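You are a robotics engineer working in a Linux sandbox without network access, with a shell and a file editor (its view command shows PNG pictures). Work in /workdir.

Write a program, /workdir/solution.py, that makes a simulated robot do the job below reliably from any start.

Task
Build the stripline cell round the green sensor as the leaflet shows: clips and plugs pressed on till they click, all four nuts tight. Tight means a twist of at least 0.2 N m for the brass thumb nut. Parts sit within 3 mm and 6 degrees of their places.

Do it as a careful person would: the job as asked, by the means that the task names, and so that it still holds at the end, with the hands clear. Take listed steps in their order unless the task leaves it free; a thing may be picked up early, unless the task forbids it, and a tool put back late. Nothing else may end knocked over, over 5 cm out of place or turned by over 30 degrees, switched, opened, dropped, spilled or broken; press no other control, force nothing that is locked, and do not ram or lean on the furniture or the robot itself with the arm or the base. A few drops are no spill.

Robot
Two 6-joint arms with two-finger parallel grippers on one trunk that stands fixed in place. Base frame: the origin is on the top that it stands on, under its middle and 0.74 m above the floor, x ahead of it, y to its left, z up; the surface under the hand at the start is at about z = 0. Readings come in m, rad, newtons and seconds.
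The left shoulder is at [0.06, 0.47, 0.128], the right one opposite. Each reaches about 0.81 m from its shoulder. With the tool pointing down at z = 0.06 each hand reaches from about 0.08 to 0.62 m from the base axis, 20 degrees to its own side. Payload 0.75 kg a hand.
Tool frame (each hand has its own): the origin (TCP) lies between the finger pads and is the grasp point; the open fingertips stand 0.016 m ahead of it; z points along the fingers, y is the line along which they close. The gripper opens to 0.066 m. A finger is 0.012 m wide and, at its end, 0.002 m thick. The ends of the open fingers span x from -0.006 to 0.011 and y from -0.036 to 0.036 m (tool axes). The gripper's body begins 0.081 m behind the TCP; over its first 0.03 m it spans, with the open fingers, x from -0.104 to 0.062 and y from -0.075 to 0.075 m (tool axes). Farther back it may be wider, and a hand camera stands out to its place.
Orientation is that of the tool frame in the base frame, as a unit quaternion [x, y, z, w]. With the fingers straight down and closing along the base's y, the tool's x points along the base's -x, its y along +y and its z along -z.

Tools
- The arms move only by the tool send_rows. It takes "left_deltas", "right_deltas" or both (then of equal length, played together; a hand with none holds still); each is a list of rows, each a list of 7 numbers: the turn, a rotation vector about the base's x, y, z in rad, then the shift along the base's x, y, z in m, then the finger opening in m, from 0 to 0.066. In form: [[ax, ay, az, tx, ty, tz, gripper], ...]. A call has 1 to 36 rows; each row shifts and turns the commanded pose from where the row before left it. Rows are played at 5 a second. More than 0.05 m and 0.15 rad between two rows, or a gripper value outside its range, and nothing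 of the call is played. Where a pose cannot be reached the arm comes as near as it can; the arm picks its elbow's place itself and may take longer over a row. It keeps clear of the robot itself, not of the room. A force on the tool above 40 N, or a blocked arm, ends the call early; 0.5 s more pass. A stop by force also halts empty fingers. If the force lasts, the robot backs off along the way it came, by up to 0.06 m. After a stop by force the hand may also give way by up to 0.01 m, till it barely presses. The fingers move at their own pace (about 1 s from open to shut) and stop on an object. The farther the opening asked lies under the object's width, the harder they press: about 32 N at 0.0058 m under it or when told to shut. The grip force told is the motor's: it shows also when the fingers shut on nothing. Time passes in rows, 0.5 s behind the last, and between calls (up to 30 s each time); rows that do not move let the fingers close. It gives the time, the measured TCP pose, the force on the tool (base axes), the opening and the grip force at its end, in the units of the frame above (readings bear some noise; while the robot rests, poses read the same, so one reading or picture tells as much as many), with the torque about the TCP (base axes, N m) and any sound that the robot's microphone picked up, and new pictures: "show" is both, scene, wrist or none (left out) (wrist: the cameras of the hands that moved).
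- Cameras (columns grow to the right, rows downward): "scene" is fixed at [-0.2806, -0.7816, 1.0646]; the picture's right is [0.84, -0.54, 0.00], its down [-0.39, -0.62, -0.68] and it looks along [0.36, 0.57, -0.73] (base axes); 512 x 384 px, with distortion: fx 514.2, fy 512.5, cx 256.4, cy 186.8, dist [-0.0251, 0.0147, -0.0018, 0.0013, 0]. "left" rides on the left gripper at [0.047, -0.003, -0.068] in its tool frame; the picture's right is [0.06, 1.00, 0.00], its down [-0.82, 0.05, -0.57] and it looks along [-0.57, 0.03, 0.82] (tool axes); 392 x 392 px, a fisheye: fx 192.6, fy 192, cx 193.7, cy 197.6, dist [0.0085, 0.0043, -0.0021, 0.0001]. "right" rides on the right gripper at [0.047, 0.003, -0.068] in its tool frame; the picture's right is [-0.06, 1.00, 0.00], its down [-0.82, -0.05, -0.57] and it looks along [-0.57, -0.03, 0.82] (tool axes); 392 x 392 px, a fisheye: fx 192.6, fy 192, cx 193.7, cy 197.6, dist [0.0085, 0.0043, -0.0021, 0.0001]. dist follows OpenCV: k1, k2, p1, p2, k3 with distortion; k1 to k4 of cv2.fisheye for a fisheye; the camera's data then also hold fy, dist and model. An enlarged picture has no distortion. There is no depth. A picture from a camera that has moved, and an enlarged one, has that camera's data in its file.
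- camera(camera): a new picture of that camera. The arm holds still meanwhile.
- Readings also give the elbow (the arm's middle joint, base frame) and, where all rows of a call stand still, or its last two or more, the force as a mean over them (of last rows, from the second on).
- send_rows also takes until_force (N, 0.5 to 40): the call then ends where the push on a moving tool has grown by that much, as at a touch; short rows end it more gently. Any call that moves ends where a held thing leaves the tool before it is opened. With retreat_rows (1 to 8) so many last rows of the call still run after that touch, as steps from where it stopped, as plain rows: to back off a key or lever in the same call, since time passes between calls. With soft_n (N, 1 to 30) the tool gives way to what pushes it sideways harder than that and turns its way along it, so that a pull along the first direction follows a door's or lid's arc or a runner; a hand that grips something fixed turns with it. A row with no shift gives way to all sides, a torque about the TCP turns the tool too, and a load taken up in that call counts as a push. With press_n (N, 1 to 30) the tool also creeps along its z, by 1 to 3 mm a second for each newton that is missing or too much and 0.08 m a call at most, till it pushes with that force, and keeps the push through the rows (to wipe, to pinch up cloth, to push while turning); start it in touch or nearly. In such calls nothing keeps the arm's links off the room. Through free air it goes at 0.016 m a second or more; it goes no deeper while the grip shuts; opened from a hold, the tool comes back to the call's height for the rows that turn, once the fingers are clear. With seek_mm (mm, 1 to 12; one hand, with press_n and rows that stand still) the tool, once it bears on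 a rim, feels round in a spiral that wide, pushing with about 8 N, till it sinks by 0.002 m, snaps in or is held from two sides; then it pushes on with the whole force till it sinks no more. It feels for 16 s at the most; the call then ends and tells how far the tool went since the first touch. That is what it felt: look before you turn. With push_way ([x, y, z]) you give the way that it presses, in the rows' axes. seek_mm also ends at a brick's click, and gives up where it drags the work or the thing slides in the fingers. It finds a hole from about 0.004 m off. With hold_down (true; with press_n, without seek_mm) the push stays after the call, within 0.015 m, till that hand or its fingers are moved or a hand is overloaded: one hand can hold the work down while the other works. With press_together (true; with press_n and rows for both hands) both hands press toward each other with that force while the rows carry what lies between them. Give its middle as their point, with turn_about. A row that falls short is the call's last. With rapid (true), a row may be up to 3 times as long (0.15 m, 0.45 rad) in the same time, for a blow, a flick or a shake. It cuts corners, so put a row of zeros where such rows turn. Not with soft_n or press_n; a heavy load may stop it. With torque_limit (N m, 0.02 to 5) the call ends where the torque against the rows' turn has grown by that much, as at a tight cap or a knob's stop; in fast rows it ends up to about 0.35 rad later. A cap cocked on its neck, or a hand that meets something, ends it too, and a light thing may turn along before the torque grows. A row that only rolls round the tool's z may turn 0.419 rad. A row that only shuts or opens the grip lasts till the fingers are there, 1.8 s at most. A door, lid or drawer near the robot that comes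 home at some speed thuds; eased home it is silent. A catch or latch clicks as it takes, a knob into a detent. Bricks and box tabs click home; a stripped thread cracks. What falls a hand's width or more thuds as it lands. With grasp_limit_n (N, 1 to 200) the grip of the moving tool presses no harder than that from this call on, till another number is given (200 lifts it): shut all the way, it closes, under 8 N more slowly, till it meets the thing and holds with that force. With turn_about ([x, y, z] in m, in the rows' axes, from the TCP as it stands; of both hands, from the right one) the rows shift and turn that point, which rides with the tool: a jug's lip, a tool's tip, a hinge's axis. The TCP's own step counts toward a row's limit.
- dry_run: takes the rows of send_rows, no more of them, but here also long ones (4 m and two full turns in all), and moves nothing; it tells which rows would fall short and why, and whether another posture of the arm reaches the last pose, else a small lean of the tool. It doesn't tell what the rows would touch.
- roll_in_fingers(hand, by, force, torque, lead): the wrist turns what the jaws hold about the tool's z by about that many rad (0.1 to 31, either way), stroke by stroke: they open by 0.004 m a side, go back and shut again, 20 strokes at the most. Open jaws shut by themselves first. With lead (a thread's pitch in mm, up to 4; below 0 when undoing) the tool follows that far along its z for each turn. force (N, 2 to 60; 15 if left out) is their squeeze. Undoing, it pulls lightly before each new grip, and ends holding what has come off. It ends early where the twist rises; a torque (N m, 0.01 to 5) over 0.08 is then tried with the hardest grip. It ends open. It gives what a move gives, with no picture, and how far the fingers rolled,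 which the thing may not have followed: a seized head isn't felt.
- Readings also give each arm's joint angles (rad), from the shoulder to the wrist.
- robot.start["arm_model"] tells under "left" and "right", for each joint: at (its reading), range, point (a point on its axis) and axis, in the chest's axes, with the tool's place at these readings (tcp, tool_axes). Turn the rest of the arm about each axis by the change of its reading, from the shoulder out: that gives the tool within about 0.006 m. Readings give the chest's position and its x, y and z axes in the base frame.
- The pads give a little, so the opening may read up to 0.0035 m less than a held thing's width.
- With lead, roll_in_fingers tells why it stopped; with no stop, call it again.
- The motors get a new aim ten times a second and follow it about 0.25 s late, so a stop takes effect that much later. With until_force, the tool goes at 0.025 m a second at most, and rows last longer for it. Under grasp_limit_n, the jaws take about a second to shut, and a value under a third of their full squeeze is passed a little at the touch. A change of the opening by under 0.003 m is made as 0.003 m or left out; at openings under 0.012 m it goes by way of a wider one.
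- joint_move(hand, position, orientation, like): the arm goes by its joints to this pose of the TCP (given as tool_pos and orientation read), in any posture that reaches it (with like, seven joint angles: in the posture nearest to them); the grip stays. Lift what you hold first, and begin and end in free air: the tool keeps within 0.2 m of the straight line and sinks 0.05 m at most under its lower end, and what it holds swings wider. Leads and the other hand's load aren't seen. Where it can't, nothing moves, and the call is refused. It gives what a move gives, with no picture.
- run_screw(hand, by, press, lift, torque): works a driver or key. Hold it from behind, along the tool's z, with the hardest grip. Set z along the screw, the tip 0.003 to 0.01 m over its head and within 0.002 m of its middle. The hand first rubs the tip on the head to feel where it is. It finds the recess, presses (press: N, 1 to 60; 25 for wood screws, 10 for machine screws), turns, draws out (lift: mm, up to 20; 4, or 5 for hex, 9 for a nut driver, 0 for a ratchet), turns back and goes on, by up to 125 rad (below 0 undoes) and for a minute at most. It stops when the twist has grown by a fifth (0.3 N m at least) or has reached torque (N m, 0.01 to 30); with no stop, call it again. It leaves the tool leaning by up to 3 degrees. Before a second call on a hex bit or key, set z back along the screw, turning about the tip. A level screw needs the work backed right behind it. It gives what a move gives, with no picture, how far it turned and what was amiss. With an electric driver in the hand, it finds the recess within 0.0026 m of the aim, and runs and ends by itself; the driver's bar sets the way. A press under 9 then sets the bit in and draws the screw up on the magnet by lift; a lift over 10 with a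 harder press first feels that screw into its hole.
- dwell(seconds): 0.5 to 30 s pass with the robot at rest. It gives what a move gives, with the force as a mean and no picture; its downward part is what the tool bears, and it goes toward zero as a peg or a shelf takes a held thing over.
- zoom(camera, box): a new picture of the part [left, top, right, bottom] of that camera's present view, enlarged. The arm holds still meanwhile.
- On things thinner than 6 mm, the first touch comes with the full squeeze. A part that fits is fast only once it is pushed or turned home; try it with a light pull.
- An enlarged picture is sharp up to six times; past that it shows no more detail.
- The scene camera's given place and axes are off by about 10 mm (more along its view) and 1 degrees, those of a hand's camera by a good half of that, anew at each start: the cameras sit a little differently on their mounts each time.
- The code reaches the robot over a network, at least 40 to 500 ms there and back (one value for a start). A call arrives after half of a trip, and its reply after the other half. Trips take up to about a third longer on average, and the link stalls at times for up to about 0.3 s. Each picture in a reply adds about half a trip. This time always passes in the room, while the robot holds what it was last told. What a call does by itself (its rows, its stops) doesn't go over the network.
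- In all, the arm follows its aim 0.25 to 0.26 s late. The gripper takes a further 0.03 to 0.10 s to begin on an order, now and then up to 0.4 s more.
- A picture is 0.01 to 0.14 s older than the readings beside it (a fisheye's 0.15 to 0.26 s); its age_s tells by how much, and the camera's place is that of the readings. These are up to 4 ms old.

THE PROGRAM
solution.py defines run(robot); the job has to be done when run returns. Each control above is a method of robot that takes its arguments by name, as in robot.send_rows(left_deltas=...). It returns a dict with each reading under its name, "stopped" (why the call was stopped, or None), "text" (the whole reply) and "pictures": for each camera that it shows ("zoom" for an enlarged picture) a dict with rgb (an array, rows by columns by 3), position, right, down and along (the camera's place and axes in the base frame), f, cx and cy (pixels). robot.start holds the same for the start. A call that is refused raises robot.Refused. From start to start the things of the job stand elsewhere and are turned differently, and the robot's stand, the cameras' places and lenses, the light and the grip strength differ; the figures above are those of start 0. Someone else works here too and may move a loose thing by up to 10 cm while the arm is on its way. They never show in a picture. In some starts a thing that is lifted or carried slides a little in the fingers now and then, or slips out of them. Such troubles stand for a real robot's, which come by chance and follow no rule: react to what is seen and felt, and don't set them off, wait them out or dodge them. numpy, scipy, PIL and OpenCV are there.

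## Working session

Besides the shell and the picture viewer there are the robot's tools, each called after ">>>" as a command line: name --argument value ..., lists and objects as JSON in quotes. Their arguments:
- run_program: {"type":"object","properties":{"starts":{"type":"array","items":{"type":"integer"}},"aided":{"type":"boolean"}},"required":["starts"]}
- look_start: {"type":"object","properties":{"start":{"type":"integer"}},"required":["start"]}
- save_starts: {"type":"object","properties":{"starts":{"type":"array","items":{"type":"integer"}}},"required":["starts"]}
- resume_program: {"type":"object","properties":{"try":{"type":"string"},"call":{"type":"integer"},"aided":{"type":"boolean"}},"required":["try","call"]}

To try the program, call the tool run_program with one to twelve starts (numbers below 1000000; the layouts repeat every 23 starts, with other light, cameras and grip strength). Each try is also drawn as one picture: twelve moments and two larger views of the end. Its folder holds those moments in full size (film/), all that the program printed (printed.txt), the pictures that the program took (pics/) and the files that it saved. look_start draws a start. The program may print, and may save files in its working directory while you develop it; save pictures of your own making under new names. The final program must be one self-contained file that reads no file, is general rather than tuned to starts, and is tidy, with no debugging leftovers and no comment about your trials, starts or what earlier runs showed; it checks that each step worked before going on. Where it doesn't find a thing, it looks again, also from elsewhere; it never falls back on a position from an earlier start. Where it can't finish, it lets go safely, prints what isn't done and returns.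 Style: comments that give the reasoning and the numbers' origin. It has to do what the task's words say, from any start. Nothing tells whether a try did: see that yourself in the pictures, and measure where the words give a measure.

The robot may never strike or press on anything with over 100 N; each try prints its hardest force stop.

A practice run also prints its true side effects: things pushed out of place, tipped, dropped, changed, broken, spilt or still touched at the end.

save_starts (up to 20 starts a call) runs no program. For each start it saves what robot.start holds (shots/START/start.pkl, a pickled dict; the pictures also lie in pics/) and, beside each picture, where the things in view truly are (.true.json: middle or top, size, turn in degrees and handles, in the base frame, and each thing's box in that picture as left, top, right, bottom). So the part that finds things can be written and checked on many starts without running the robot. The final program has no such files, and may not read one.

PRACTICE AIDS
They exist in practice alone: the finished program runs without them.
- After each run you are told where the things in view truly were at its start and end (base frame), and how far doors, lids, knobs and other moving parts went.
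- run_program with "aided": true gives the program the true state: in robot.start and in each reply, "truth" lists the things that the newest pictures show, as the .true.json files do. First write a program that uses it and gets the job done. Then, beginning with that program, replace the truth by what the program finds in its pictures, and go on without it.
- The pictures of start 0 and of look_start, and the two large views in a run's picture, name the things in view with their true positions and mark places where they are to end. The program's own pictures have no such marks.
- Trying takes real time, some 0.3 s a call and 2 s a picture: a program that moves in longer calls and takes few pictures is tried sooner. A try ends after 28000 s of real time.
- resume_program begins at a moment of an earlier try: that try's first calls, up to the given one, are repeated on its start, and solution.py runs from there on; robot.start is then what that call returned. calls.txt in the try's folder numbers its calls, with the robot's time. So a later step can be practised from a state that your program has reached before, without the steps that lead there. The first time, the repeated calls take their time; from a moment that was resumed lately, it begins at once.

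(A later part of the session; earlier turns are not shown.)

>>> run_program --starts '[9,10,12,14]'

```text
start 9: the program ran to its end; ended at 1447 s after 893 calls; force stops 0; side effects: none; picture: runs/049_start9/film.png
truly, at the start (base frame, m): pillar middle [0.385, 0.258, 0.044], turned 179.0 degrees; pillar middle [0.384, 0.206, 0.044], turned 179.0 degrees; pillar middle [0.333, 0.259, 0.044], turned 179.0 degrees; pillar middle [0.332, 0.207, 0.044], turned 179.0 degrees; white insulator middle [0.222, 0.315, 0.017], turned -34.0 degrees; white insulator middle [0.229, 0.376, 0.017], turned 50.0 degrees; green sensor middle [0.3, -0.365, 0.009], turned -27.0 degrees; copper strip middle [0.482, 0.114, 0.013], turned -95.0 degrees; cell roof middle [0.501, -0.121, 0.026], turned 92.0 degrees; brass thumb nut middle [0.534, -0.32, 0.009], turned 29.0 degrees; brass thumb nut middle [0.206, -0.39, 0.009], turned 170.0 degrees; brass thumb nut middle [0.063, -0.276, 0.009], turned -157.0 degrees; brass thumb nut middle [0.096, -0.047, 0.009], turned 36.0 degrees; contact clip middle [0.181, 0.051, 0.008], turned 49.0 degrees; contact clip middle [0.142, 0.137, 0.008], turned -62.0 degrees; blue attenuator middle [0.121, -0.11, 0.009], turned 2.0 degrees
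truly, at the end (base frame, m): pillar middle [0.225, 0.033, 0.048], turned -177.0 degrees; pillar middle [0.339, -0.069, 0.048], turned -101.0 degrees; pillar middle [0.226, -0.071, 0.048], turned 138.0 degrees; white insulator middle [0.283, -0.108, 0.029], turned 159.0 degrees; copper strip middle [0.282, -0.019, 0.047], turned -89.0 degrees; cell roof middle [0.282, -0.019, 0.097], turned 91.0 degrees; brass thumb nut middle [0.339, -0.069, 0.095], turned 64.0 degrees; brass thumb nut middle [0.337, 0.035, 0.095], turned -87.0 degrees; brass thumb nut middle [0.225, 0.033, 0.095], turned -117.0 degrees; brass thumb nut middle [0.227, -0.071, 0.095], turned -1.0 degrees; contact clip middle [0.283, -0.108, 0.056], turned -121.0 degrees; blue attenuator middle [0.279, 0.121, 0.04], turned 83.0 degrees; red load middle [0.284, -0.159, 0.035], turned -67.0 degrees; coaxial plug holder middle [0.35, -0.27, 0.007], turned -90.0 degrees; brass nut board middle [0.25, -0.27, 0.004], turned -90.0 degrees; cell parts board middle [0.303, 0.238, 0.01], turned -89.0 degrees
seen nut r [-0.3 -0.3  0.2  0.   0.3] 0.6 U 93.58
[558] screw [ 0.35 -0.07] 0.0 38.22 9 6 6 11 [3]6 [2]11 [2]13 [2]11 [1]9 [2]12 8 13 *11 *10 *11 *12 *10 *9 *11 *10 *12 *9 *12 *14 *12 *11 *15 *19 *36 39
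[563]   seen nut r [-0.4 -0.2  0.4 -0.2 -0.1] 0.61 U 93.87
[625] screw [ 0.23 -0.07] 0.0 38.72 9 9 5 7 [3]8 [3]8 [2]13 [3]10 [2]6 [2]14 14 15 *12 *12 *12 *11 *11 *13 *9 *11 *7 *7 *12 *10 *11 *15 *11 *9 *12 *16 *24 21 28 34 38
[631]   seen nut r [-0.2 -0.1  0.5  0.1  0.3] 0.58 U 93.89
[691] screw [0.23 0.03] 0.0 38.3 8 7 7 9 [2]9 [3]12 [2]11 [2]8 [1]7 [-0]9 *10 11 13 *9 *12 *8 *11 *13 *7 *12 *12 *10 *9 *8 *11 *18 *29 26 29 30 32 37 42
[697]   seen nut l [-0.4  0.6  0.8 -0.  -0.3] 0.59 U 94.26
[756] screw [0.34 0.03] 0.0 38.4 10 10 11 10 [2]13 [-0]16 [1]14 [1]18 [1]10 [1]14 16 12 *11 *11 *15 *12 *11 *15 *11 *14 *15 *16 *13 *16 *17 *14 *14 *12 *19 *46 50
[762]   seen nut r [-0.7 -1.1  1.   0.2  0.5] 0.57 U 87.92
[778] screw [ 0.34 -0.07] 38.22 38.44 7 6 11 9 13 8 17 28 39 42
[783]   seen nut r [-0.   0.   1.  -0.1 -0.3] 0.55 U 87.9
[795] screw [0.23 0.04] 38.3 38.37 6 8 10 8 39 41
[800]   seen nut r [-0.3 -0.1  1.3  0.2  0.2] 0.56 U 88.2
[818] screw [ 0.23 -0.07] 38.72 39.02 7 7 8 7 18 12 13 15 25 32 40 36
[818] CP blue0 1298 2555
[822]   seen blue plug l [-0.   0.1  0.6 -0.1  2.6] 0.8 L 0.31
[822] take blue plug l to [0.15 0.15] 2.83 0 0 [0.126, -0.108, 0.01]
[830]   held [-0.5  0.1 -0.3 -0.2] [0.76, 0.76, 0.76] w 15.5
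[839]   seen blue plug l [  0.6   1.3   2.  155.5  90.6] 0.69 L 1.67
[839] take blue plug l direct 2.2 40 50 [0.161, 0.161, 0.011]
[849]   held [ 0.6  0.2 -0.8 -1.1] [0.44, 0.45, 0.45] w 15.5
[850]   plate [ 0.1 -0.   0.3] [0.72 0.72 0.72] trim [ 0.7 -0.7 -0.3  0.2 -0.1  0. ] 0.72
[852]     at [0.2 0.4 7. ] [-3.2  4.7 10.2]
[853]     heard: snap
[853]     bear 17 [ 0.1 -0.1 -5.8] [0.4 0.6 1. ] [-0.1 -3.4 15.1]
[856] CP red0 1370 2645
[859]   seen red plug l [-0.3  1.3 -1.3  0.8 -1.3] 0.74 L -0.45
[859] take red plug l to [ 0.17 -0.08] 2.56 10 10 [0.414, 0.083, 0.009]
[866]   held [-0.3  0.1 -0.1  0.1] [0.82, 0.8, 0.81] w 15.5
[877]   seen red plug r [ 0.7 -4.2  2.  -0.1 -3.8] 0.75 L 0.89
[877] take red plug r direct 2.05 40 50 [0.161, -0.084, 0.01]
[885]   held [ 0.   0.  -0.8 -4.6] [0.69, 0.7, 0.71] w 15.5
[886]   plate [-1.1 -0.2 -0.2] [0.7 0.7 0.7] trim [-0.9  0.1 -0.3 -0.4 -0.1 -0. ] 0.74
[888]     at [ 0.3 -0.6  6.1] [1.8 0.5 5.2]
[889]     heard: snap
[889]     bear 17 [-0.5  0.1 -7.3] [-0.  -0.6 -1.3] [-3.3 -3.  20.1]
The cell is built.

start 10: the program ran to its end; ended at 1469 s after 946 calls; force stops 0; side effects: none; picture: runs/049_start10/film.png
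truly, at the start (base frame, m): pillar middle [0.372, 0.245, 0.044], turned 180.0 degrees; pillar middle [0.371, 0.193, 0.044], turned 180.0 degrees; pillar middle [0.32, 0.246, 0.044], turned 180.0 degrees; pillar middle [0.319, 0.194, 0.044], turned 180.0 degrees; white insulator middle [0.322, 0.301, 0.017], turned -173.0 degrees; white insulator middle [0.125, 0.279, 0.017], turned 83.0 degrees; green sensor middle [0.451, -0.209, 0.009], turned -75.0 degrees; copper strip middle [0.459, 0.159, 0.013], turned -88.0 degrees; cell roof middle [0.486, -0.042, 0.026], turned 82.0 degrees; brass thumb nut middle [0.468, -0.357, 0.009], turned 0.0 degrees; brass thumb nut middle [0.128, -0.17, 0.017], turned -175.0 degrees; brass thumb nut middle [0.277, -0.296, 0.009], turned 74.0 degrees; brass thumb nut middle [0.129, -0.284, 0.009], turned 68.0 degrees; contact clip middle [0.394, 0.355, 0.008], turned 129.0 degrees; contact clip middle [0.145, 0.191, 0.008], turned -142.0 degrees; blue attenuator middle [0.518, -0.189, 0.009], turned 171.0 degrees
truly, at the end (base frame, m): pillar middle [0.226, 0.03, 0.048], turned 180.0 degrees; pillar middle [0.227, -0.074, 0.048], turned 114.0 degrees; pillar middle [0.339, -0.073, 0.048], turned 135.0 degrees; white insulator middle [0.283, 0.068, 0.029], turned 163.0 degrees; white insulator middle [0.284, -0.112, 0.029], turned -81.0 degrees; copper strip middle [0.283, -0.022, 0.047], turned -90.0 degrees; cell roof middle [0.282, -0.023, 0.097], turned 90.0 degrees; brass thumb nut middle [0.339, -0.074, 0.095], turned 7.0 degrees; brass thumb nut middle [0.227, -0.074, 0.095], turned -169.0 degrees; brass thumb nut middle [0.227, 0.03, 0.095], turned 170.0 degrees; brass thumb nut middle [0.339, 0.03, 0.095], turned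 -79.0 degrees; contact clip middle [0.282, 0.068, 0.056], turned 128.0 degrees; contact clip middle [0.284, -0.112, 0.056], turned 128.0 degrees; blue attenuator middle [0.282, 0.117, 0.04], turned 41.0 degrees; red load middle [0.284, -0.161, 0.035], turned -75.0 degrees; coaxial plug holder middle [0.35, -0.27, 0.007], turned -90.0 degrees
-0.3]
[546]   seen nut r [-0.5  1.   0.8 -0.1  0.1] 0.64 U 94.2
[551]   seen nut r [-0.1 -0.2  0.7 -0.5 -0.3] 0.6 U 94.15
[611] screw [ 0.34 -0.08] 0.0 38.01 8 6 7 7 [2]12 [1]11 [0]11 [0]6 [-0]12 [-1]12 11 13 *12 *6 *10 *6 *14 *12 *11 *13 *8 *10 *7 *12 *5 *14 *21 24 26 31 33 35 36
[616]   seen nut r [ 0.6 -0.1  1.3  0.  -0.2] 0.62 U 94.76
[679] screw [ 0.23 -0.08] 0.0 38.65 8 8 3 6 [2]8 [0]8 [-0]6 [-1]11 [-1]8 [-1]13 15 12 *11 *9 *11 *6 *11 *12 *11 *10 *9 *6 *12 *8 *14 *6 *13 *6 *7 *19 22 16 26 26 31 36 36
[685]   seen nut r [ 0.4 -0.1  0.9  0.  -0. ] 0.61 U 94.39
[749] screw [0.23 0.03] 0.0 38.5 5 8 6 10 [3]13 [3]5 [2]9 [1]8 [2]9 [2]10 8 9 *14 *9 *9 *10 *11 *12 *8 *8 *14 *9 *13 *10 *14 *7 *16 *8 *22 27 28 29 31 37 34 42 41
[755]   seen nut l [-0.1  0.8  0.1 -0.1 -0.2] 0.59 U 93.56
[819] screw [0.34 0.03] 0.0 38.77 11 9 11 12 [2]8 [2]16 [1]8 [0]10 [-0]11 [-0]8 14 12 *17 *16 *15 *12 *14 *16 *14 *14 *10 *11 *11 *12 *12 *14 *12 *8 *9 *18 *32 37 36 37 45 44
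[826]   seen nut r [ 0.2 -0.2  1.2  0.2 -0. ] 0.62 U 88.18
[838] screw [ 0.34 -0.08] 38.01 38.08 7 9 7 5 38 45
[843]   seen nut r [ 0.5 -0.1  1.2 -0.1 -0.1] 0.63 U 88.18
[869] screw [0.23 0.03] 38.5 39.2 8 12 8 7 41 36 38 35 32 26 23 23 14 13 8 11 *50 42
[874]   seen nut r [ 0.4 -0.1  1.4 -0.3 -0.4] 0.63 U 88.33
[889] screw [ 0.23 -0.08] 38.65 38.83 7 8 5 7 14 21 31 38 40
[889] CP blue0 1363 2680
[892]   seen blue plug r [-0.6  0.1 -1.4 -0.1 -0.9] 0.82 L -0.58
[892] take blue plug r to [0.13 0.11] 2.58 10 10 [0.513, -0.195, 0.009]
[900]   held [-0.   0.  -0.3 -0. ] [0.71, 0.7, 0.7] w 15.8
[910]   seen blue plug l [-2.8 -7.   1.8 -1.5  0.8] 0.74 L 1.45
[910] take blue plug l direct 2.17 40 50 [0.137, 0.113, 0.011]
[918]   held [-0.1  0.3 -0.8 -0.8] [0.51, 0.51, 0.51] w 15.8
[919]   plate [-0.2  0.9  0. ] [0.71 0.71 0.71] trim [-0.4 -1.  -0.2  0.2 -0.2  0.1] 0.73
[921]     at [-0.5 -0.4  7.8] [-3.   2.8  7.3]
[922]     bear 7 [ 0.4 -0.  -1. ] [-0.1 -0.5  6.9] [-0.3  1.2 12. ]
[923]     heard: snap
[923]     bear 17 [ 0.3 -0.  -5.3] [ 0.2 -0.5  1.6] [ 0.5  2.1 22.8]
[926] CP red0 1432 2769
[930]   seen red plug r [ 0.8  2.   1.4 -0.6  4. ] 0.82 L 0.81
[930] take red plug r direct 2.14 40 50 [0.275, -0.246, 0.011]
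[938]   held [-0.4  0.  -1.9  3.4] [0.82, 0.85, 0.85] w 15.6
[939]   plate [0.4 0.9 0.2] [0.72 0.72 0.72] trim [ 0.6  0.6 -0.3 -0.1  0.4  0.1] 0.67
[941]     at [0.6 0.  7.5] [ 0.7 -0.8  6. ]
[942]     heard: snap
[942]     bear 17 [-0.2 -0.3 -6.7] [ 0.4 -0.7  0.7] [ 2.6  5.4 15.8]
The cell is built.

start 12: the program ran to its end; ended at 1314 s after 833 calls; force stops 0; side effects: none; picture: runs/049_start12/film.png
truly, at the start (base frame, m): pillar middle [0.378, 0.256, 0.044], turned 180.0 degrees; pillar middle [0.378, 0.204, 0.044], turned 180.0 degrees; pillar middle [0.326, 0.256, 0.044], turned 180.0 degrees; pillar middle [0.326, 0.204, 0.044], turned 180.0 degrees; white insulator middle [0.058, 0.156, 0.017], turned 130.0 degrees; white insulator middle [0.298, 0.383, 0.017], turned -82.0 degrees; green sensor middle [0.485, -0.264, 0.009], turned 169.0 degrees; copper strip middle [0.488, 0.121, 0.013], turned -93.0 degrees; cell roof middle [0.485, -0.106, 0.026], turned -89.0 degrees; brass thumb nut middle [0.339, -0.37, 0.009], turned 88.0 degrees; brass thumb nut middle [0.443, -0.393, 0.009], turned -161.0 degrees; brass thumb nut middle [0.407, -0.266, 0.009], turned -19.0 degrees; brass thumb nut middle [0.088, -0.172, 0.009], turned 138.0 degrees; contact clip middle [0.431, 0.298, 0.008], turned 150.0 degrees; contact clip middle [0.054, 0.278, 0.008], turned 112.0 degrees; blue attenuator middle [0.135, -0.076, 0.009], turned -16.0 degrees
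truly, at the end (base frame, m): pillar middle [0.224, 0.027, 0.048], turned 124.0 degrees; pillar middle [0.336, 0.03, 0.048], turned 131.0 degrees; pillar middle [0.337, -0.074, 0.048], turned 104.0 degrees; pillar middle [0.226, -0.077, 0.048], turned 130.0 degrees; white insulator middle [0.282, -0.114, 0.029], turned 102.0 degrees; white insulator middle [0.28, 0.066, 0.029], turned -156.0 degrees; copper strip middle [0.281, -0.023, 0.047], turned -89.0 degrees; cell roof middle [0.281, -0.023, 0.097], turned -89.0 degrees; brass thumb nut middle [0.336, 0.029, 0.095], turned 135.0 degrees; brass thumb nut middle [0.225, -0.076, 0.095], turned -155.0 degrees; brass thumb nut middle [0.337, -0.075, 0.095], turned -27.0 degrees; brass thumb nut middle [0.224, 0.028, 0.095], turned 176.0 degrees; contact clip middle [0.282, -0.113, 0.056], turned -19.0 degrees; blue attenuator middle [0.279, 0.116, 0.04], turned 68.0 degrees; red load middle [0.282, -0.163, 0.035], turned -34.0 degrees; coaxial plug holder middle [0.35, -0.27, 0.007], turned -90.0 degrees
.35
[509] screw [ 0.34 -0.07] 0.0 37.93 10 9 8 8 [3]11 [2]13 [1]10 [1]14 [0]12 [-0]9 13 13 *12 *12 *15 *14 *12 *18 *13 *12 *15 *11 *14 *12 *12 *21 21 22 23 26 33 33 33 38 42
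[514]   seen nut r [ 0.  -0.7  0.8 -0.   0.1] 0.6 U 94.27
[575] screw [ 0.23 -0.07] 0.0 38.37 10 11 11 14 [3]6 [1]11 [1]14 [-0]16 [-0]14 [-1]16 17 12 *17 *14 *19 *16 *16 *14 *13 *12 *13 *17 *17 *11 *12 *13 *16 *25 23 24 *38 39 40 42
[580]   seen nut r [ 0.2 -0.2  0.9 -0.3 -0.4] 0.62 U 94.29
[640] screw [0.23 0.03] 0.0 38.33 9 11 12 11 [3]11 [1]8 [1]13 [-0]14 [-0]12 [-1]14 12 7 *11 *17 *13 *14 *13 *11 *16 *15 *16 *13 *12 *14 *16 *14 *5 *20 *30 33 37 42 44
[646]   seen nut l [-1.4 -0.3  0.9 -0.2 -0. ] 0.58 U 94.38
[708] screw [0.34 0.03] 0.0 38.69 8 10 10 11 [2]11 [2]13 [1]16 [1]14 [1]17 [-0]13 *13 14 13 *16 *12 *15 *14 *15 *12 *14 *17 *10 *11 *15 *13 *11 *18 *36 37 31 33 5 17 *41 41
[715]   seen nut r [ 0.1 -0.6  1.5 -0.   0. ] 0.6 U 88.46
[726] screw [ 0.34 -0.07] 37.93 37.98 11 10 10 11 38 43
[731]   seen nut r [ 0.3 -0.3  1.4 -0.5 -0.6] 0.61 U 88.28
[742] screw [0.23 0.03] 38.33 38.38 9 10 5 11 42 47
[747]   seen nut r [ 0.  -0.5  1.7 -0.1 -0.1] 0.62 U 88.64
[758] screw [ 0.23 -0.07] 38.37 38.42 9 12 10 15 44 48
[758] CP blue0 1184 2494
[763]   seen blue plug l [ 1.7  0.5 -0.8  0.2  0.7] 0.82 L -1.27
[763] take blue plug l to [0.16 0.12] 2.59 10 10 [0.138, -0.075, 0.008]
[770]   held [ 0.2  0.2 -1.6  0.8] [0.73, 0.73, 0.75] w 15.5
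[779]   seen blue plug l [-1.2 -2.5  1.5 -0.  -2. ] 0.83 L 0.99
[779] take blue plug l direct 2.12 40 50 [0.139, 0.118, 0.01]
[788]   held [ 0.   0.1 -0.5  0.2] [0.56, 0.57, 0.57] w 15.3
[789]   plate [-1.6 -2.4 -0.4] [0.74 0.74 0.74] trim [ 0.1 -0.3 -1.3  0.1  0.1 -0.1] 0.66
[792]     at [-0.2  0.1  6.7] [-3.8  6.4  5.8]
[793]     heard: snap
[793]     bear 17 [-0.1  0.3 -6.9] [-0.3  1.1 -0.4] [ 4.4 -7.9  8.3]
[796] CP red0 1253 2584
[800]   seen red plug r [-0.5  0.1  0.6  3.2 -0.9] 0.82 L 2.88
[800] take red plug r to [ 0.17 -0.16] 2.55 0 0 [0.247, -0.414, 0.012]
[808]   held [ 0.3  0.2  0.2 -0.3] [0.83, 0.84, 0.84] w 15.5
[817]   seen red plug r [ -0.9  -1.4   2.1 179.8  -1.5] 0.78 L 0.93
[817] take red plug r direct 2.05 40 50 [0.159, -0.161, 0.011]
[825]   held [ 0.2  0.1  0.1 -3.6] [0.73, 0.78, 0.78] w 15.5
[826]   plate [0.6 2.2 0.7] [0.75 0.75 0.75] trim [-0.3  0.3 -1.2  0.   0.1 -0. ] 0.71
[828]     at [-0.4  0.3  7.6] [-10.1  -6.4   5.6]
[829]     heard: snap
[829]     bear 17 [ 0.1  0.4 -7. ] [-0.   0.5  0.4] [-3.7 -5.8 19.1]
The cell is built.

start 14: the program ran to its end; ended at 1062 s after 590 calls; force stops 0; side effects: none; picture: runs/049_start14/film.png
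truly, at the start (base frame, m): pillar middle [0.333, 0.243, 0.044], turned -179.0 degrees; pillar middle [0.334, 0.191, 0.044], turned -179.0 degrees; pillar middle [0.281, 0.242, 0.044], turned -179.0 degrees; pillar middle [0.282, 0.19, 0.044], turned -179.0 degrees; white insulator middle [0.227, 0.32, 0.017], turned -43.0 degrees; white insulator middle [0.166, 0.116, 0.017], turned 111.0 degrees; green sensor middle [0.041, -0.122, 0.009], turned -94.0 degrees; copper strip middle [0.498, 0.124, 0.013], turned -96.0 degrees; cell roof middle [0.479, -0.14, 0.026], turned -99.0 degrees; brass thumb nut middle [0.162, -0.014, 0.009], turned -86.0 degrees; brass thumb nut middle [0.51, -0.351, 0.009], turned -60.0 degrees; brass thumb nut middle [0.396, -0.348, 0.009], turned 29.0 degrees; brass thumb nut middle [0.156, -0.373, 0.009], turned 80.0 degrees; contact clip middle [0.184, 0.204, 0.016], turned -104.0 degrees; contact clip middle [0.409, 0.271, 0.008], turned 53.0 degrees; blue attenuator middle [0.215, -0.369, 0.009], turned -179.0 degrees
truly, at the end (base frame, m): pillar middle [0.341, 0.032, 0.048], turned -138.0 degrees; pillar middle [0.229, 0.032, 0.048], turned 172.0 degrees; pillar middle [0.28, 0.243, 0.044], turned -178.0 degrees; pillar middle [0.229, -0.072, 0.048], turned 134.0 degrees; white insulator middle [0.285, -0.11, 0.029], turned 95.0 degrees; white insulator middle [0.285, 0.07, 0.029], turned 107.0 degrees; copper strip middle [0.285, -0.02, 0.047], turned -90.0 degrees; cell roof middle [0.508, -0.17, 0.029], turned -103.0 degrees; brass thumb nut middle [0.162, -0.014, 0.009], turned -86.0 degrees; brass thumb nut middle [0.51, -0.351, 0.009], turned -60.0 degrees; brass thumb nut middle [0.396, -0.348, 0.009], turned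 29.0 degrees; brass thumb nut middle [0.156, -0.373, 0.009], turned 80.0 degrees; contact clip middle [0.285, -0.11, 0.056], turned 153.0 degrees; contact clip middle [0.285, 0.07, 0.056], turned 37.0 degrees; blue attenuator middle [0.215, -0.369, 0.009], turned -179.0 degrees; red load middle [0.28, -0.427, 0.009], turned -82.0 degrees
.7 -4.7  0.6] 0.62 L 4.11
[404] hunt pillar [([0.537, -0.209, 0.014], 'L', 0.62)]
[407]   seen pillar r [-0.4  0.1 -0.6  1.  -0.1] 0.65 L 4.69
[414] sweep pillar r [0.536, -0.209, 0.014] [ 46.77 -27.  ] 1.64 0 [-0.1 -0.1 -3.2]
Trouble: the pillar lay where it couldn't be taken
[414] TROUBLE above
[416] CP pillar3 693 1096
[426]   seen pillar r [ 1.   2.5 -0.1  0.9 -0. ] 0.55 L -1.55
[426] hunt pillar [([0.597, -0.156, 0.008], 'L', 0.55)]
Trouble: the pillar lay where it couldn't be taken
[426] TROUBLE above
[428] CP pillar3 721 1122
[459]   seen pillar r NONE
[463]   seen pillar l NONE
[487]   seen pillar r NONE
[490]   seen pillar r [ 0.4  1.5  2.1 -3.3  0.4] 0.6 L 5.31
[490] hunt pillar [([0.536, -0.209, 0.015], 'L', 0.6)]
[493]   seen pillar r [-0.9  0.1 -0.7  1.1 -0.1] 0.66 L 5.92
[499] sweep pillar r [0.535, -0.209, 0.015] [ 46.77 -27.  ] 1.64 0 [ 4.2  2.4 -2.9]
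Trouble: the pillar lay where it couldn't be taken
[499] TROUBLE above
[501] CP pillar3 888 1346
[511]   seen pillar r [-1.7  2.8 -5.9  9.  -0.8] 0.46 L -2.94
[511] hunt pillar [([0.549, -0.212, 0.013], 'L', 0.46)]
[514]   seen pillar r [  1.7  -0.9   9.7 -12.3   1.2] 0.52 L 5.36
[521] sweep pillar r [0.55, -0.212, 0.015] [ 18.   -31.18] 1.1 0 [ 4.9  2.1 -3.2]
Trouble: the pillar lay where it couldn't be taken
[521] TROUBLE above
[523] CP pillar3 932 1392
[533]   seen pillar r [ 0.4 -1.4 -0.3  0.8 -0. ] 0.52 L 1.32
[533] hunt pillar [([0.596, -0.157, 0.011], 'L', 0.52)]
[536]   seen pillar r [ 0.2  1.1 -0.5 -0.5  0. ] 0.42 L 0.77
[539]   seen pillar r [ 0.8 -1.   0.5 -1.9  0.1] 0.58 L 0.02
[546] sweep pillar r [0.598, -0.157, 0.01] [  0. -18.] 29.82 40 [-0.2  0.2 -5.2]
Trouble: the pillar lay where it couldn't be taken
[546] TROUBLE above
[548] CP pillar3 980 1441
[557]   seen pillar r NONE
[560]   seen pillar r [-1.9  2.3 -5.5  9.  -1.5] 0.39 L -0.94
[560] hunt pillar [([0.556, -0.228, 0.015], 'L', 0.39)]
[563]   seen pillar r NONE
Trouble: the pillar is no longer where it was
[563] TROUBLE above
[565] CP pillar3 1007 1473
[575]   seen pillar r [ 0.1  0.5 -3.4 -0.3 -2. ] 0.48 L 3.29
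[575] hunt pillar [([0.526, -0.253, 0.013], 'L', 0.48)]
[578]   seen pillar r [-0.9 -0.1  4.2 -0.  -0.1] 0.42 L 7.5
[578] take pillar r to [ 0.16 -0.21] 4.6 0 0 [0.525, -0.253, 0.017]
Trouble: the fingers did not get the pillar
[582] TROUBLE above
[584] CP pillar3 1044 1509
[587]   seen pillar r NONE
Trouble: the pillar is no longer where it was
[587] TROUBLE above
Not done: pillar, roof, nut, blue plug, red plug
```

```bash
cd /workdir && grep -n "pillar" runs/049_start14/printed.txt | head -40 | cut -c1-220; grep -c . runs/049_start14/printed.txt; for s in 9 10 12; do echo == $s; grep -n "Trouble\|heard: \(pop\|thud\)\|weak" runs/049_start$s/printed.txt | cut -c1-200; done
```

```text
1:[43] missing [] weak [('pillar', 0.47), ('pillar', 0.47), ('pillar', 0.46), ('pillar', 0.43)]
68:[180] CP pillar0 310 508
69:[183]   seen pillar l [ 1.7 -1.3  0.9 -1.3 -0.9] 0.49 U 10.7
70:[183] take pillar l direct 0.31 0 0 [0.337, 0.192, 0.047]
90:[224]   seen pillar l [ 1.9 -0.5  0.7  0.  -0.2] 0.5 U 12.64
91:[224] CP pillar1 361 606
92:[227]   seen pillar l [ 0.8  1.6  0.7  0.6 -0.5] 0.51 U 10.39
93:[227] take pillar l direct 0.41 0 0 [0.335, 0.245, 0.046]
105:[251]   seen pillar l [-0.2  1.   1.2  0.1  0.1] 0.53 U 13.18
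106:[251] CP pillar2 396 675
107:[254]   seen pillar l [ 0.4 -0.5  0.5 -0.9  0.2] 0.43 U 9.39
108:[257]   seen pillar l [-0.4 -0.5  0.5 -0.1 -0.1] 0.43 U 9.9
109:[257] take pillar l direct 0.71 20 20 [0.284, 0.191, 0.046]
124:[289]   seen pillar l [ 1.5 -0.3  1.   0.1 -0. ] 0.53 U 12.9
125:[289] CP pillar3 441 760
126:[292]   seen pillar l NONE
127:Trouble: the pillar is no longer where it was
129:[294] CP pillar3 449 767
130:[346]   seen pillar r [ 2.  -0.7 -2.3  0.4 -0. ] 0.54 L -0.87
131:[346] hunt pillar [([0.597, -0.156, 0.009], 'L', 0.54)]
132:Trouble: the pillar lay where it couldn't be taken
134:[348] CP pillar3 556 889
135:[379]   seen pillar r NONE
136:[404]   seen pillar r [-0.1  0.6  1.7 -4.7  0.6] 0.62 L 4.11
137:[404] hunt pillar [([0.537, -0.209, 0.014], 'L', 0.62)]
138:[407]   seen pillar r [-0.4  0.1 -0.6  1.  -0.1] 0.65 L 4.69
139:[414] sweep pillar r [0.536, -0.209, 0.014] [ 46.77 -27.  ] 1.64 0 [-0.1 -0.1 -3.2]
140:Trouble: the pillar lay where it couldn't be taken
142:[416] CP pillar3 693 1096
143:[426]   seen pillar r [ 1.   2.5 -0.1  0.9 -0. ] 0.55 L -1.55
144:[426] hunt pillar [([0.597, -0.156, 0.008], 'L', 0.55)]
145:Trouble: the pillar lay where it couldn't be taken
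147:[428] CP pillar3 721 1122
148:[459]   seen pillar r NONE
149:[463]   seen pillar l NONE
150:[487]   seen pillar r NONE
151:[490]   seen pillar r [ 0.4  1.5  2.1 -3.3  0.4] 0.6 L 5.31
152:[490] hunt pillar [([0.536, -0.209, 0.015], 'L', 0.6)]
153:[493]   seen pillar r [-0.9  0.1 -0.7  1.1 -0.1] 0.66 L 5.92
154:[499] sweep pillar r [0.535, -0.209, 0.015] [ 46.77 -27.  ] 1.64 0 [ 4.2  2.4 -2.9]
190
== 9
1:[43] missing [] weak []
72:[192]     heard: pop
129:Trouble: the left arm stopped: stopped in row 6 (left hand): the held thing left the tool; the commanded pose is now the measured one
== 10
1:[43] missing [] weak [('pillar', 0.41)]
123:Trouble: the left arm stopped: stopped in row 6 (left hand): the held thing left the tool; the commanded pose is now the measured one
163:Trouble: the right arm stopped: stopped in row 6 (right hand): the held thing left the tool; the commanded pose is now the measured one
== 12
1:[43] missing [] weak [('pillar', 0.4)]
26:Trouble: the insulator is no longer where it was
```

View /workdir/runs/049_start14/film.png

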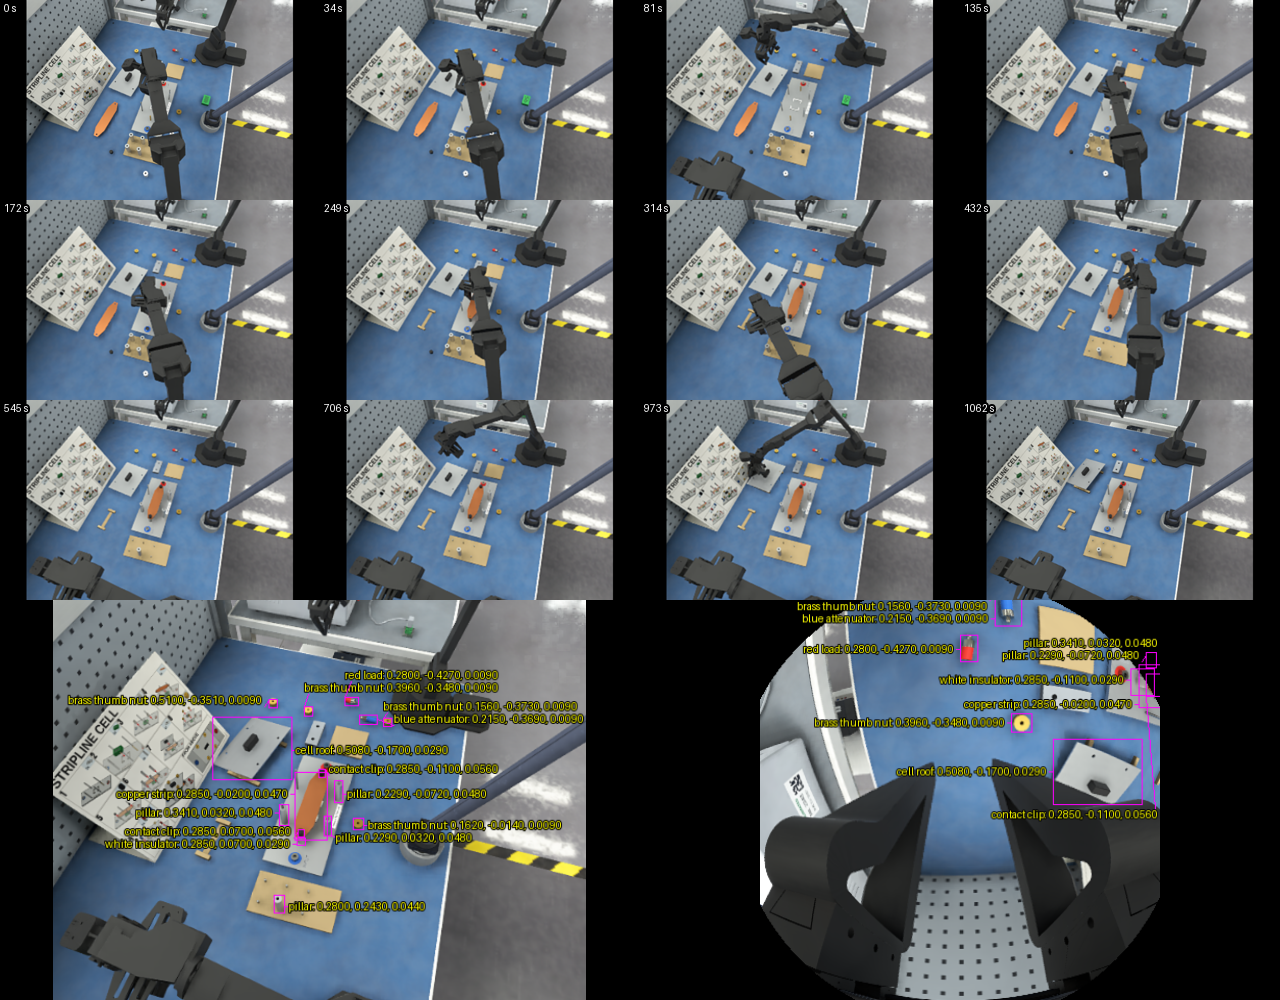

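```bash
cd /workdir && cat src/38_view.py src/40_fit.py src/70_find.py
```

```text
class View(Picture):
    """A picture from a hand's camera, with the place of that camera and of the fingers."""

    def __init__(self, data, arm):
        super().__init__(data)
        self.q, self.tool, self.mount, self.table_hue = arm.q, arm.pose, arm.mount, arm.table_hue
        self.fingers = fingers(round(2 * arm.width / MM) / 2)
        self.masked = None, None

    @property
    def camera(self):
        return self.tool @ self.mount

    @property
    def eye(self):
        return self.camera[:3, 3]

    @property
    def hand(self):
        return Body(self.fingers, self.tool)

    def odds(self):
        """How likely each pixel is to show each material."""
        off = np.stack([np.square((self.hue - self.table_hue - mean) / spread).sum(-1)
                        for mean, spread in zip(HUES, HUE_SPREADS)], -1)
        fit = (1 + off / 8) ** -5                        # long tails, for highlights and shadows
        fit /= fit.sum(-1, keepdims=True)
        return np.dstack([fit, fit[..., [GREY, BLACK, WOOD]].sum(-1)])      # what steel may mirror

    def project(self, points):
        return self.pixel(apply(inverse(self.camera), points))

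    def sight(self, uv):
        return self.ray(uv) @ self.camera[:3, :3].T

    def on_level(self, uv, z):
        rays = self.sight(uv)
        return self.eye + rays * ((z - self.eye[2]) / np.minimum(rays[..., 2:], -1e-3))

    def scale(self, point):
        """Pixels for each metre at this point."""
        return self.f[0] / max(norm(point - self.eye), 0.05)

    def near(self, points):
        """Which points are close enough, and seen steeply enough, for a part there to be made out."""
        return norm(points - self.eye, axis=-1) < min(0.45, 1.8 * self.eye[2])

    def covered(self, bodies, grow=0):
        """The pixels that these bodies or the fingers take up, or that lie outside the lens's circle."""
        coarse = self.grid[::2, ::2] + 0.5
        mask = (cast(bodies + [self.hand], self.eye, self.sight(coarse))[2] >= 0) | ~self.shows(coarse, 0)
        mask = cv2.resize(mask.astype(np.uint8), self.size.tolist(), interpolation=cv2.INTER_NEAREST)
        return cv2.dilate(mask, np.ones((2 * grow + 1,) * 2)) > 0

    def at(self, layer, uv):
        """The layer's values at the nearest pixels."""
        u, v = np.moveaxis(np.clip(np.rint(uv), 0, self.size - 1).astype(int), -1, 0)
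        return layer[v, u]

    def clear_of(self, bodies, points):
        """Which of the points are in the picture, with neither these bodies nor the fingers before them."""
        ahead = points - self.eye
        unhidden = cast(bodies + [self.hand], self.eye, unit(ahead))[0] > norm(ahead, axis=-1) - 0.3 * MM
        return unhidden & self.shows(self.project(points))


# ---------------------------------------------------------------------------------------------
# Fitting models to the edges in pictures

class Outline:
    """Where the targets' visible edges should lie in a view, and the materials to both sides of each."""

    def __init__(self, view, targets, others=None, pitch=4.0):
        eye = view.eye
        rows = [body.edges(eye, pitch / view.scale(body.middle)) for body in targets]
        p, t, out, sharp = (np.concatenate(column) for column in zip(*rows))
        uv = view.project(p)
        tangent = view.project(p + 1e-4 * t) - uv
        keep = norm(tangent, axis=1) * norm(p - eye, axis=1) > 0.15e-4 * view.f[0]      # not seen end on
        tangent = unit(tangent)
        normal = np.c_[-tangent[:, 1], tangent[:, 0]]
        # One ray tells whether the edge is hidden, and one to each side what it should look like.
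        sight = sharp + 2e-4 * out - eye
        rays = np.stack([unit(sight)] + [view.sight(view.project(sharp) + s * normal) for s in (-1.5, 1.5)])
        depth, material, _ = cast(targets, eye, rays)
        keep &= depth[0] > norm(sight, axis=1) - 3e-4
        self.whole = int(keep.sum())
        if others is not None:
            far, behind, _ = cast(others + [view.hand], eye, rays)
            keep &= view.shows(uv) & (far > norm(sight, axis=1) - 3e-4).all(0)
            material = np.where(far < depth, behind, material)
        self.p, self.uv, self.tangent, self.normal = p[keep], uv[keep], tangent[keep], normal[keep]
        self.materials = material[1:, keep].T
        self.count = int(keep.sum())


class Trace(Outline):
    """An outline with the picture's contrast across each of its edges."""
    STEP = 0.5                                           # px between the samples of a profile

    def __init__(self, view, targets, others, reach, pitch=4.0):
        super().__init__(view, targets, others, pitch)
        self.offsets = np.arange(-reach, reach + 1e-6, self.STEP)
        # How many pixels an edge moves across itself for each metre that its point moves.
        self.slope = np.stack([np.sum((view.project(self.p + 1e-5 * d) - self.uv) * self.normal, 1)
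                               for d in (X, Y, Z)], 1) / 1e-5
        self.contrast = self._contrast(view) if self.count else np.zeros((0, len(self.offsets)))

    def _contrast(self, view):
        across = np.r_[self.offsets[0] - self.STEP, self.offsets, self.offsets[-1] + self.STEP]
        grid = self.uv[:, None] + across[:, None] * self.normal[:, None]
        beyond = view.at(view.odds, grid[:, [0, -1]])    # where nothing known lies behind, it may be a tray
        sides = np.where((self.materials == TABLE) & (beyond[..., WOOD] > beyond[..., TABLE]), WOOD, self.materials)
        profile = np.mean([view.sample(view.soft, grid + s * self.tangent[:, None]) for s in (-1.2, 0, 1.2)], 0)
        change = (profile[:, 2:] - profile[:, :-2]) / (2 * self.STEP)

        def stress_hue(v):                               # shading changes brightness, but hardly the hue
            return v - 0.5 * v.mean(-1, keepdims=True)

        change = stress_hue(change)
        expected = stress_hue(TONES[sides[:, 1]] - TONES[sides[:, 0]])
        along = np.einsum("ijk,ik->ij", change, unit(expected))
        telling = norm(expected, axis=1) > 2.5
        size = np.where(telling[:, None], np.maximum(along, 0), 0.7 * norm(change, axis=-1))
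        return size * view.shows(grid[:, 1:-1], 1)

    def match(self, guess, spread):
        """Where each edge most likely lies (px from its model), given a guess, and how far to trust it."""
        c = self.contrast
        padded = np.pad(c, ((0, 0), (1, 1)), mode="edge")
        left, right = padded[:, :-2], padded[:, 2:]
        peak = (c > left) & (c >= right)
        place = self.offsets + self.STEP * np.clip(0.5 * (left - right) / np.minimum(left - 2 * c + right, -1e-9), -1, 1)
        strength = peak * c ** 2 / (c ** 2 + 0.25 ** 2) * c / (c.max(1, keepdims=True) + 1e-9)
        odds = strength * np.exp(-0.5 * ((place - guess[:, None]) / spread) ** 2)
        total = odds.sum(1)
        return (odds * place).sum(1) / (total + 1e-12), total / (total + 0.15)

    def jacobian(self, origin):
        """Edge shift for a (shift, turn about origin) of the model."""
        return np.c_[self.slope, np.cross(self.p - origin, self.slope)]


def solve_edges(traces, jacobians, prior, offset, spreads, noise=1.0):
    """Most likely step of the unknowns, their information matrix and each edge's trust.

    `prior` is the information on the unknowns and `offset` how far they already are from its mean.
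    The match window narrows from round to round, so that wrong edges drop out. Each is off by `noise` px at least.
    """
    step = np.zeros(len(offset))
    for spread in spreads:
        info, pull, trusts = prior.copy(), -prior @ offset, []
        for trace, J in zip(traces, jacobians):
            place, trust = trace.match(J @ step, spread)
            weight = trust / max(noise, spread) ** 2
            info = info + J.T @ (J * weight[:, None])
            pull = pull + J.T @ (weight * place)
            trusts.append(trust)
        step = np.linalg.solve(info, pull)
    return step, info, np.concatenate(trusts)


def narrowing(reach):
    """Match windows (px) for round after round, from `reach` down to under a pixel."""
    rounds = []
    while reach > 1.2:
        rounds.append(reach * np.array([1, 0.8, 0.65, 0.55, 0.5]))
        reach /= 2
    return rounds + [np.array([1.2, 1, 0.8, 0.8])]


def fit_body(views, body, others, prior, reach, mean=None, rough=0.0):
    """The body where its edges fit the views, the information on its middle's pose, and the edges' mean trust.

    `prior` is the information on the pose `mean` beforehand, and `reach` (m) how far off an edge may be.
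    The model's own shape is off by `rough` (m). That is the same along a whole arc, so it doesn't average out.
    """
    to_middle = frame(p=body.own_middle)
    mean = (body.pose if mean is None else mean) @ to_middle
    scales = np.array([view.scale(body.middle) for view in views])
    for spreads in narrowing(reach * scales.max()):
        spreads = np.maximum(spreads, rough * scales.max())
        traces = [Trace(view, [body], others, 2 * spreads[0] * scale / scales.max() + 1, max(4, spreads[0]))
                  for view, scale in zip(views, scales)]
        noise = max(1.0, rough * scales.max() * np.sqrt(sum(trace.count for trace in traces) / 4))
        step, info, trust = solve_edges(traces, [trace.jacobian(body.middle) for trace in traces], prior,
                                        gap(body.pose @ to_middle, mean), spreads, noise)
        body = body.moved(nudged(body.pose @ to_middle, step) @ inverse(to_middle))
    # Steel may mirror just what lies behind it, so those of its edges that don't show are not held against the fit.
    steel = np.concatenate([(trace.materials == STEEL).any(1) for trace in traces])
    return body, info, trust.sum() / (np.where(steel, trust, 1).sum() + 5)


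def colour_match(view, body, others):
    """How well the picture has the body's colours where it should show, and what share of it does show."""
    corners = view.project(body.corners)
    uv = np.stack(np.meshgrid(*np.linspace(corners.min(0), corners.max(0), 24).T), -1).reshape(-1, 2)
    rays = view.sight(uv)
    depth, material, which = cast([body], view.eye, rays)
    telling = (which == 0) & (material != STEEL)
    shown = telling & (depth < cast(others + [view.hand], view.eye, rays)[0]) & view.shows(uv)
    if not shown.any():
        return 0.0, 0.0
    odds = view.at(view.odds, uv[shown] + AROUND[:, None, :2]).max(0)       # blur mixes the colours at a rim
    return odds[np.arange(shown.sum()), material[shown]].mean(), shown.sum() / telling.sum()


def boundary(view, inner, outer, materials, same=False):
    """How well pairs of pixels show the given materials inside and something else outside.

    Another shade of the same material counts by half, unless that is the `same` that should lie behind.
    """
    def odds(uv):
        return np.take_along_axis(view.at(view.odds, uv), np.broadcast_to(materials, uv.shape[:-1])[..., None], -1)[..., 0]
    contrast = np.square(view.at(view.soft, inner) - view.at(view.soft, outer)).sum(-1)
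    return odds(inner) * np.maximum(1 - odds(outer), (1 if same else 0.5) * contrast / (contrast + 1))


def slide(view, body, shifts, margin, unknown, ground):
    """How well the body's outline fits when moved by each of the shifts, judged `margin` px to both sides of it."""
    outline = Outline(view, [body], pitch=max(2 * margin, 3))
    rim = (outline.materials == TABLE).sum(1) == 1
    inward = outline.normal[rim] * np.where(outline.materials[rim, 0] == TABLE, margin, -margin)[:, None]
    inner, outer = (outline.uv[rim] + s * inward + shifts[:, None] for s in SIGNS)
    blind = view.at(unknown, inner) | view.at(unknown, outer) | ~view.shows(inner, 0)
    return np.where(blind, 0.3, boundary(view, inner, outer, outline.materials[rim].max(1), ground == GREY)).mean(1)


# ---------------------------------------------------------------------------------------------
# Finding the parts

class Part(Body):
    def __init__(self, kind, pose):
        super().__init__(kind.solids, pose)
        self.kind, self.trust = kind, 0.0
        self.turned, self.tight = 0.0, False             # how far a nut has been screwed on (rad), and with what result

    @property
    def bottom(self):
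        return self.corners[:, 2].min()

    @property
    def top(self):
        return self.corners[:, 2].max()

    @property
    def rest(self):
        """The nearest of the ways in which it can lie."""
        x, y, z = self.pose[2, :3]                       # the way up, in its own axes
        up = [np.hypot(x, y), 0, z] if self.kind.round else [abs(x), abs(y), z]
        return max(self.kind.rests, key=lambda R: np.r_[np.abs(R[2, :2]), R[2, 2]] @ up)

    def sits_at(self, seat):
        """Whether it is on this seat: off its pin, stud or socket it would be 10 mm aside or more, or have toppled."""
        return self.rest is UPRIGHT and norm(gap(self.pose, seat) / [0.008, 0.008, 0.008, 0.15, 0.15, np.inf]) < 1

    def levelled(self):
        """The same, turned about its middle to lie just as it would on a level top."""
        if not self.kind.round:
            up = self.pose[:3, :3] @ self.rest[2]
            R = swing(up * np.sign(up[2]), Z) @ self.pose[:3, :3]
        elif self.rest is LYING:
            R = about(Z, np.arctan2(self.pose[1, 2], self.pose[0, 2])) @ LYING
        else:
            R = self.rest
        return self.moved(frame(R, self.middle - R @ self.own_middle))

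    def set_on(self, point):
        """The same, with its middle over this point and its bottom at that height."""
        return self.moved(shifted(self.pose, np.r_[point[:2] - self.middle[:2], point[2] - self.bottom]))


def postures(kind, rests, step=15):
    """The part in each of these ways of lying, turned in steps (degrees) where that changes its look."""
    for rest in rests:
        period = step if kind.round and rest is not LYING else 360 if INVERTED is kind.rests[-1] else 180
        for yaw in range(0, period, step):
            yield Part(kind, frame(about(Z, yaw * DEG) @ rest))


def guesses(view, kind, rests, where, unknown, supports, floor):
    """Places in the mask `where` at which the picture has this kind's outline and colours: (score, part), best first."""
    window = max(3, int(0.5 * kind.width * view.f[0] / view.eye[2]))
    coloured = cv2.blur(view.odds[..., kind.colour] * ~unknown, (window, window)) > 0.4
    coloured = cv2.morphologyEx(np.uint8(coloured), cv2.MORPH_CLOSE, np.ones((window | 1,) * 2)) > 0      # over labels and holes
    seeds = view.grid[where & coloured]
    size = 12 * int(view.f[0] / 96)                      # within a tile of 7 degrees, a part looks much the same
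    tiles, found = seeds // size, []
    for tile in np.unique(tiles, axis=0):
        pixels = seeds[(tiles == tile).all(1)]
        centre = pixels.mean(0)
        ray = view.sight(centre)
        (depth,), (ground,), _ = cast(supports, view.eye, ray[None])
        level = view.eye[2] + depth * ray[2] if np.isfinite(depth) else floor
        for part in postures(kind, rests):
            height = level + part.middle[2] - part.bottom
            part = part.set_on(np.r_[view.on_level(centre, height)[:2], level])
            margin = max(1.5, 0.18 * np.ptp(part.own_corners[:, 0]) * view.scale(part.middle))
            tried = pixels[(pixels % max(1, int(min(margin, window) / 2)) == 0).all(1)]
            if len(tried):
                scores = slide(view, part, tried - centre, margin, unknown, ground)
                spot = view.on_level(tried[scores.argmax()], height)
                found.append((scores.max(), part.set_on(np.r_[spot[:2], level])))
    return sorted(found, key=lambda guess: -guess[0])


def witnesses(views, part, others):
    """Up to four views that show the part from near and from unlike sides."""
    chosen = []
    for view in sorted(views, key=lambda view: -view.scale(part.middle)):
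        fresh = all(angle_between(view.eye - part.middle, other.eye - part.middle) > 10 * DEG for other in chosen)
        if fresh and len(chosen) < 4 and view.near(part.middle) and view.clear_of(others, part.corners).mean() > 0.45:
            chosen.append(view)
    return chosen


def colours_agree(views, part, others):
    colour, shown = np.transpose([colour_match(view, part, others) for view in views])
    return colour @ shown / (shown.sum() + 0.05)


def settle(views, part, others, reach):
    """The resting part where it fits the views best; its `trust` tells how well edges and colours agree."""
    tilt = 5 * DEG if part.kind.large else 1.5 * DEG     # the large parts may lie half on something
    prior = certainty([max(reach, 3 * MM)] * 2, 4 * MM if len(views) > 1 else 2 * MM, tilt, tilt, 15 * DEG)
    level = part.levelled()
    part, _, trust = fit_body(views, part, others, prior, reach, shifted(level.pose, Z * max(-level.bottom, 0)))
    part.trust = trust * colours_agree(views, part, others)
    return part


def best_fit(views, leads, others):
    """Of the guesses at one spot, the way of lying that fits the views best."""
    fits = []
    for score, part in leads:
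        fresh = all(part.pose[:3, 2] @ other.pose[:3, 2] < 0.8 for other in fits)
        if fresh and score > 0.75 * leads[0][0] and len(fits) < 5:
            reach = 0.15 * np.ptp(part.own_corners[:, 0])
            fits.append(settle(views, part, others, reach))
            if norm(fits[-1].middle - part.middle) > reach:        # it has come far, and may not be there yet
                fits.append(settle(views, fits.pop(), others, reach))
    return max(fits, key=lambda part: part.trust + 0.02 * (part.rest is UPRIGHT), default=None)


def by_its_slots(view, sensor):
    """The sensor with its slotted top to the right side, if this view shows one of its two broad faces."""
    facing = unit(view.eye - sensor.middle) @ sensor.pose[:3, 2]
    face = apply(sensor.pose, np.mgrid[-6:7:6, -16:16:0.5, 0:1].reshape(3, -1).T * MM + Z * 0.018 * (facing > 0))
    slotted = (view.at(view.odds, view.project(face))[:, SENSOR.colour] < 0.5).mean() > 0.1
    if abs(facing) < 0.35 or slotted == (facing > 0):
        return sensor
    return sensor.moved(sensor.pose @ frame(INVERTED, Z * 0.018))


def find_leaflet(views, plate):
    """The middle of the leaflet's lower edge, somewhere behind the plate; None unless its blank border shows."""
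    along, across = np.linspace(0.03, 0.27, 9), np.linspace(-0.17, 0.17, 11)
    inner = np.array([(0.004, y, 0) for y in across] + [(x, s * 0.206, 0) for x in along for s in SIGNS])
    outer = np.array([(-0.008, y, 0) for y in across] + [(x, s * 0.218, 0) for x in along for s in SIGNS])
    masks = [view.covered([plate]) for view in views]

    def scores(places):
        poses = np.array([flat(x, y, 0, yaw) @ LEAFLET_LEAN for x, y, yaw in places])
        total = 0
        for view, mask in zip(views, masks):
            a, b = view.project(apply(poses, inner)), view.project(apply(poses, outer))
            bright = view.at(view.hue, a)[..., 2] - view.table_hue[2] > 0.15
            total += (boundary(view, a, b, GREY) * bright * ~view.at(mask, a) * ~view.at(mask, b)).sum(1)
        return total
    place = np.r_[plate.at[:2] + [0.3, 0], yaw_of(plate.pose)]
    for xs, ys, yaws in ((0.12, 0, 10), (0, 0.12, 0), (0.012, 0.012, 4)):
        steps = [np.arange(-reach, reach + 1e-9, step) for reach, step in ((xs, 0.004), (ys, 0.004), (yaws * DEG, 2 * DEG))]
        places = place + np.array(list(itertools.product(*steps)))
        fits = scores(places)
        place = places[fits.argmax()]
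    return flat(place[0], place[1], 0, place[2]) if fits.max() > len(inner) else None
```

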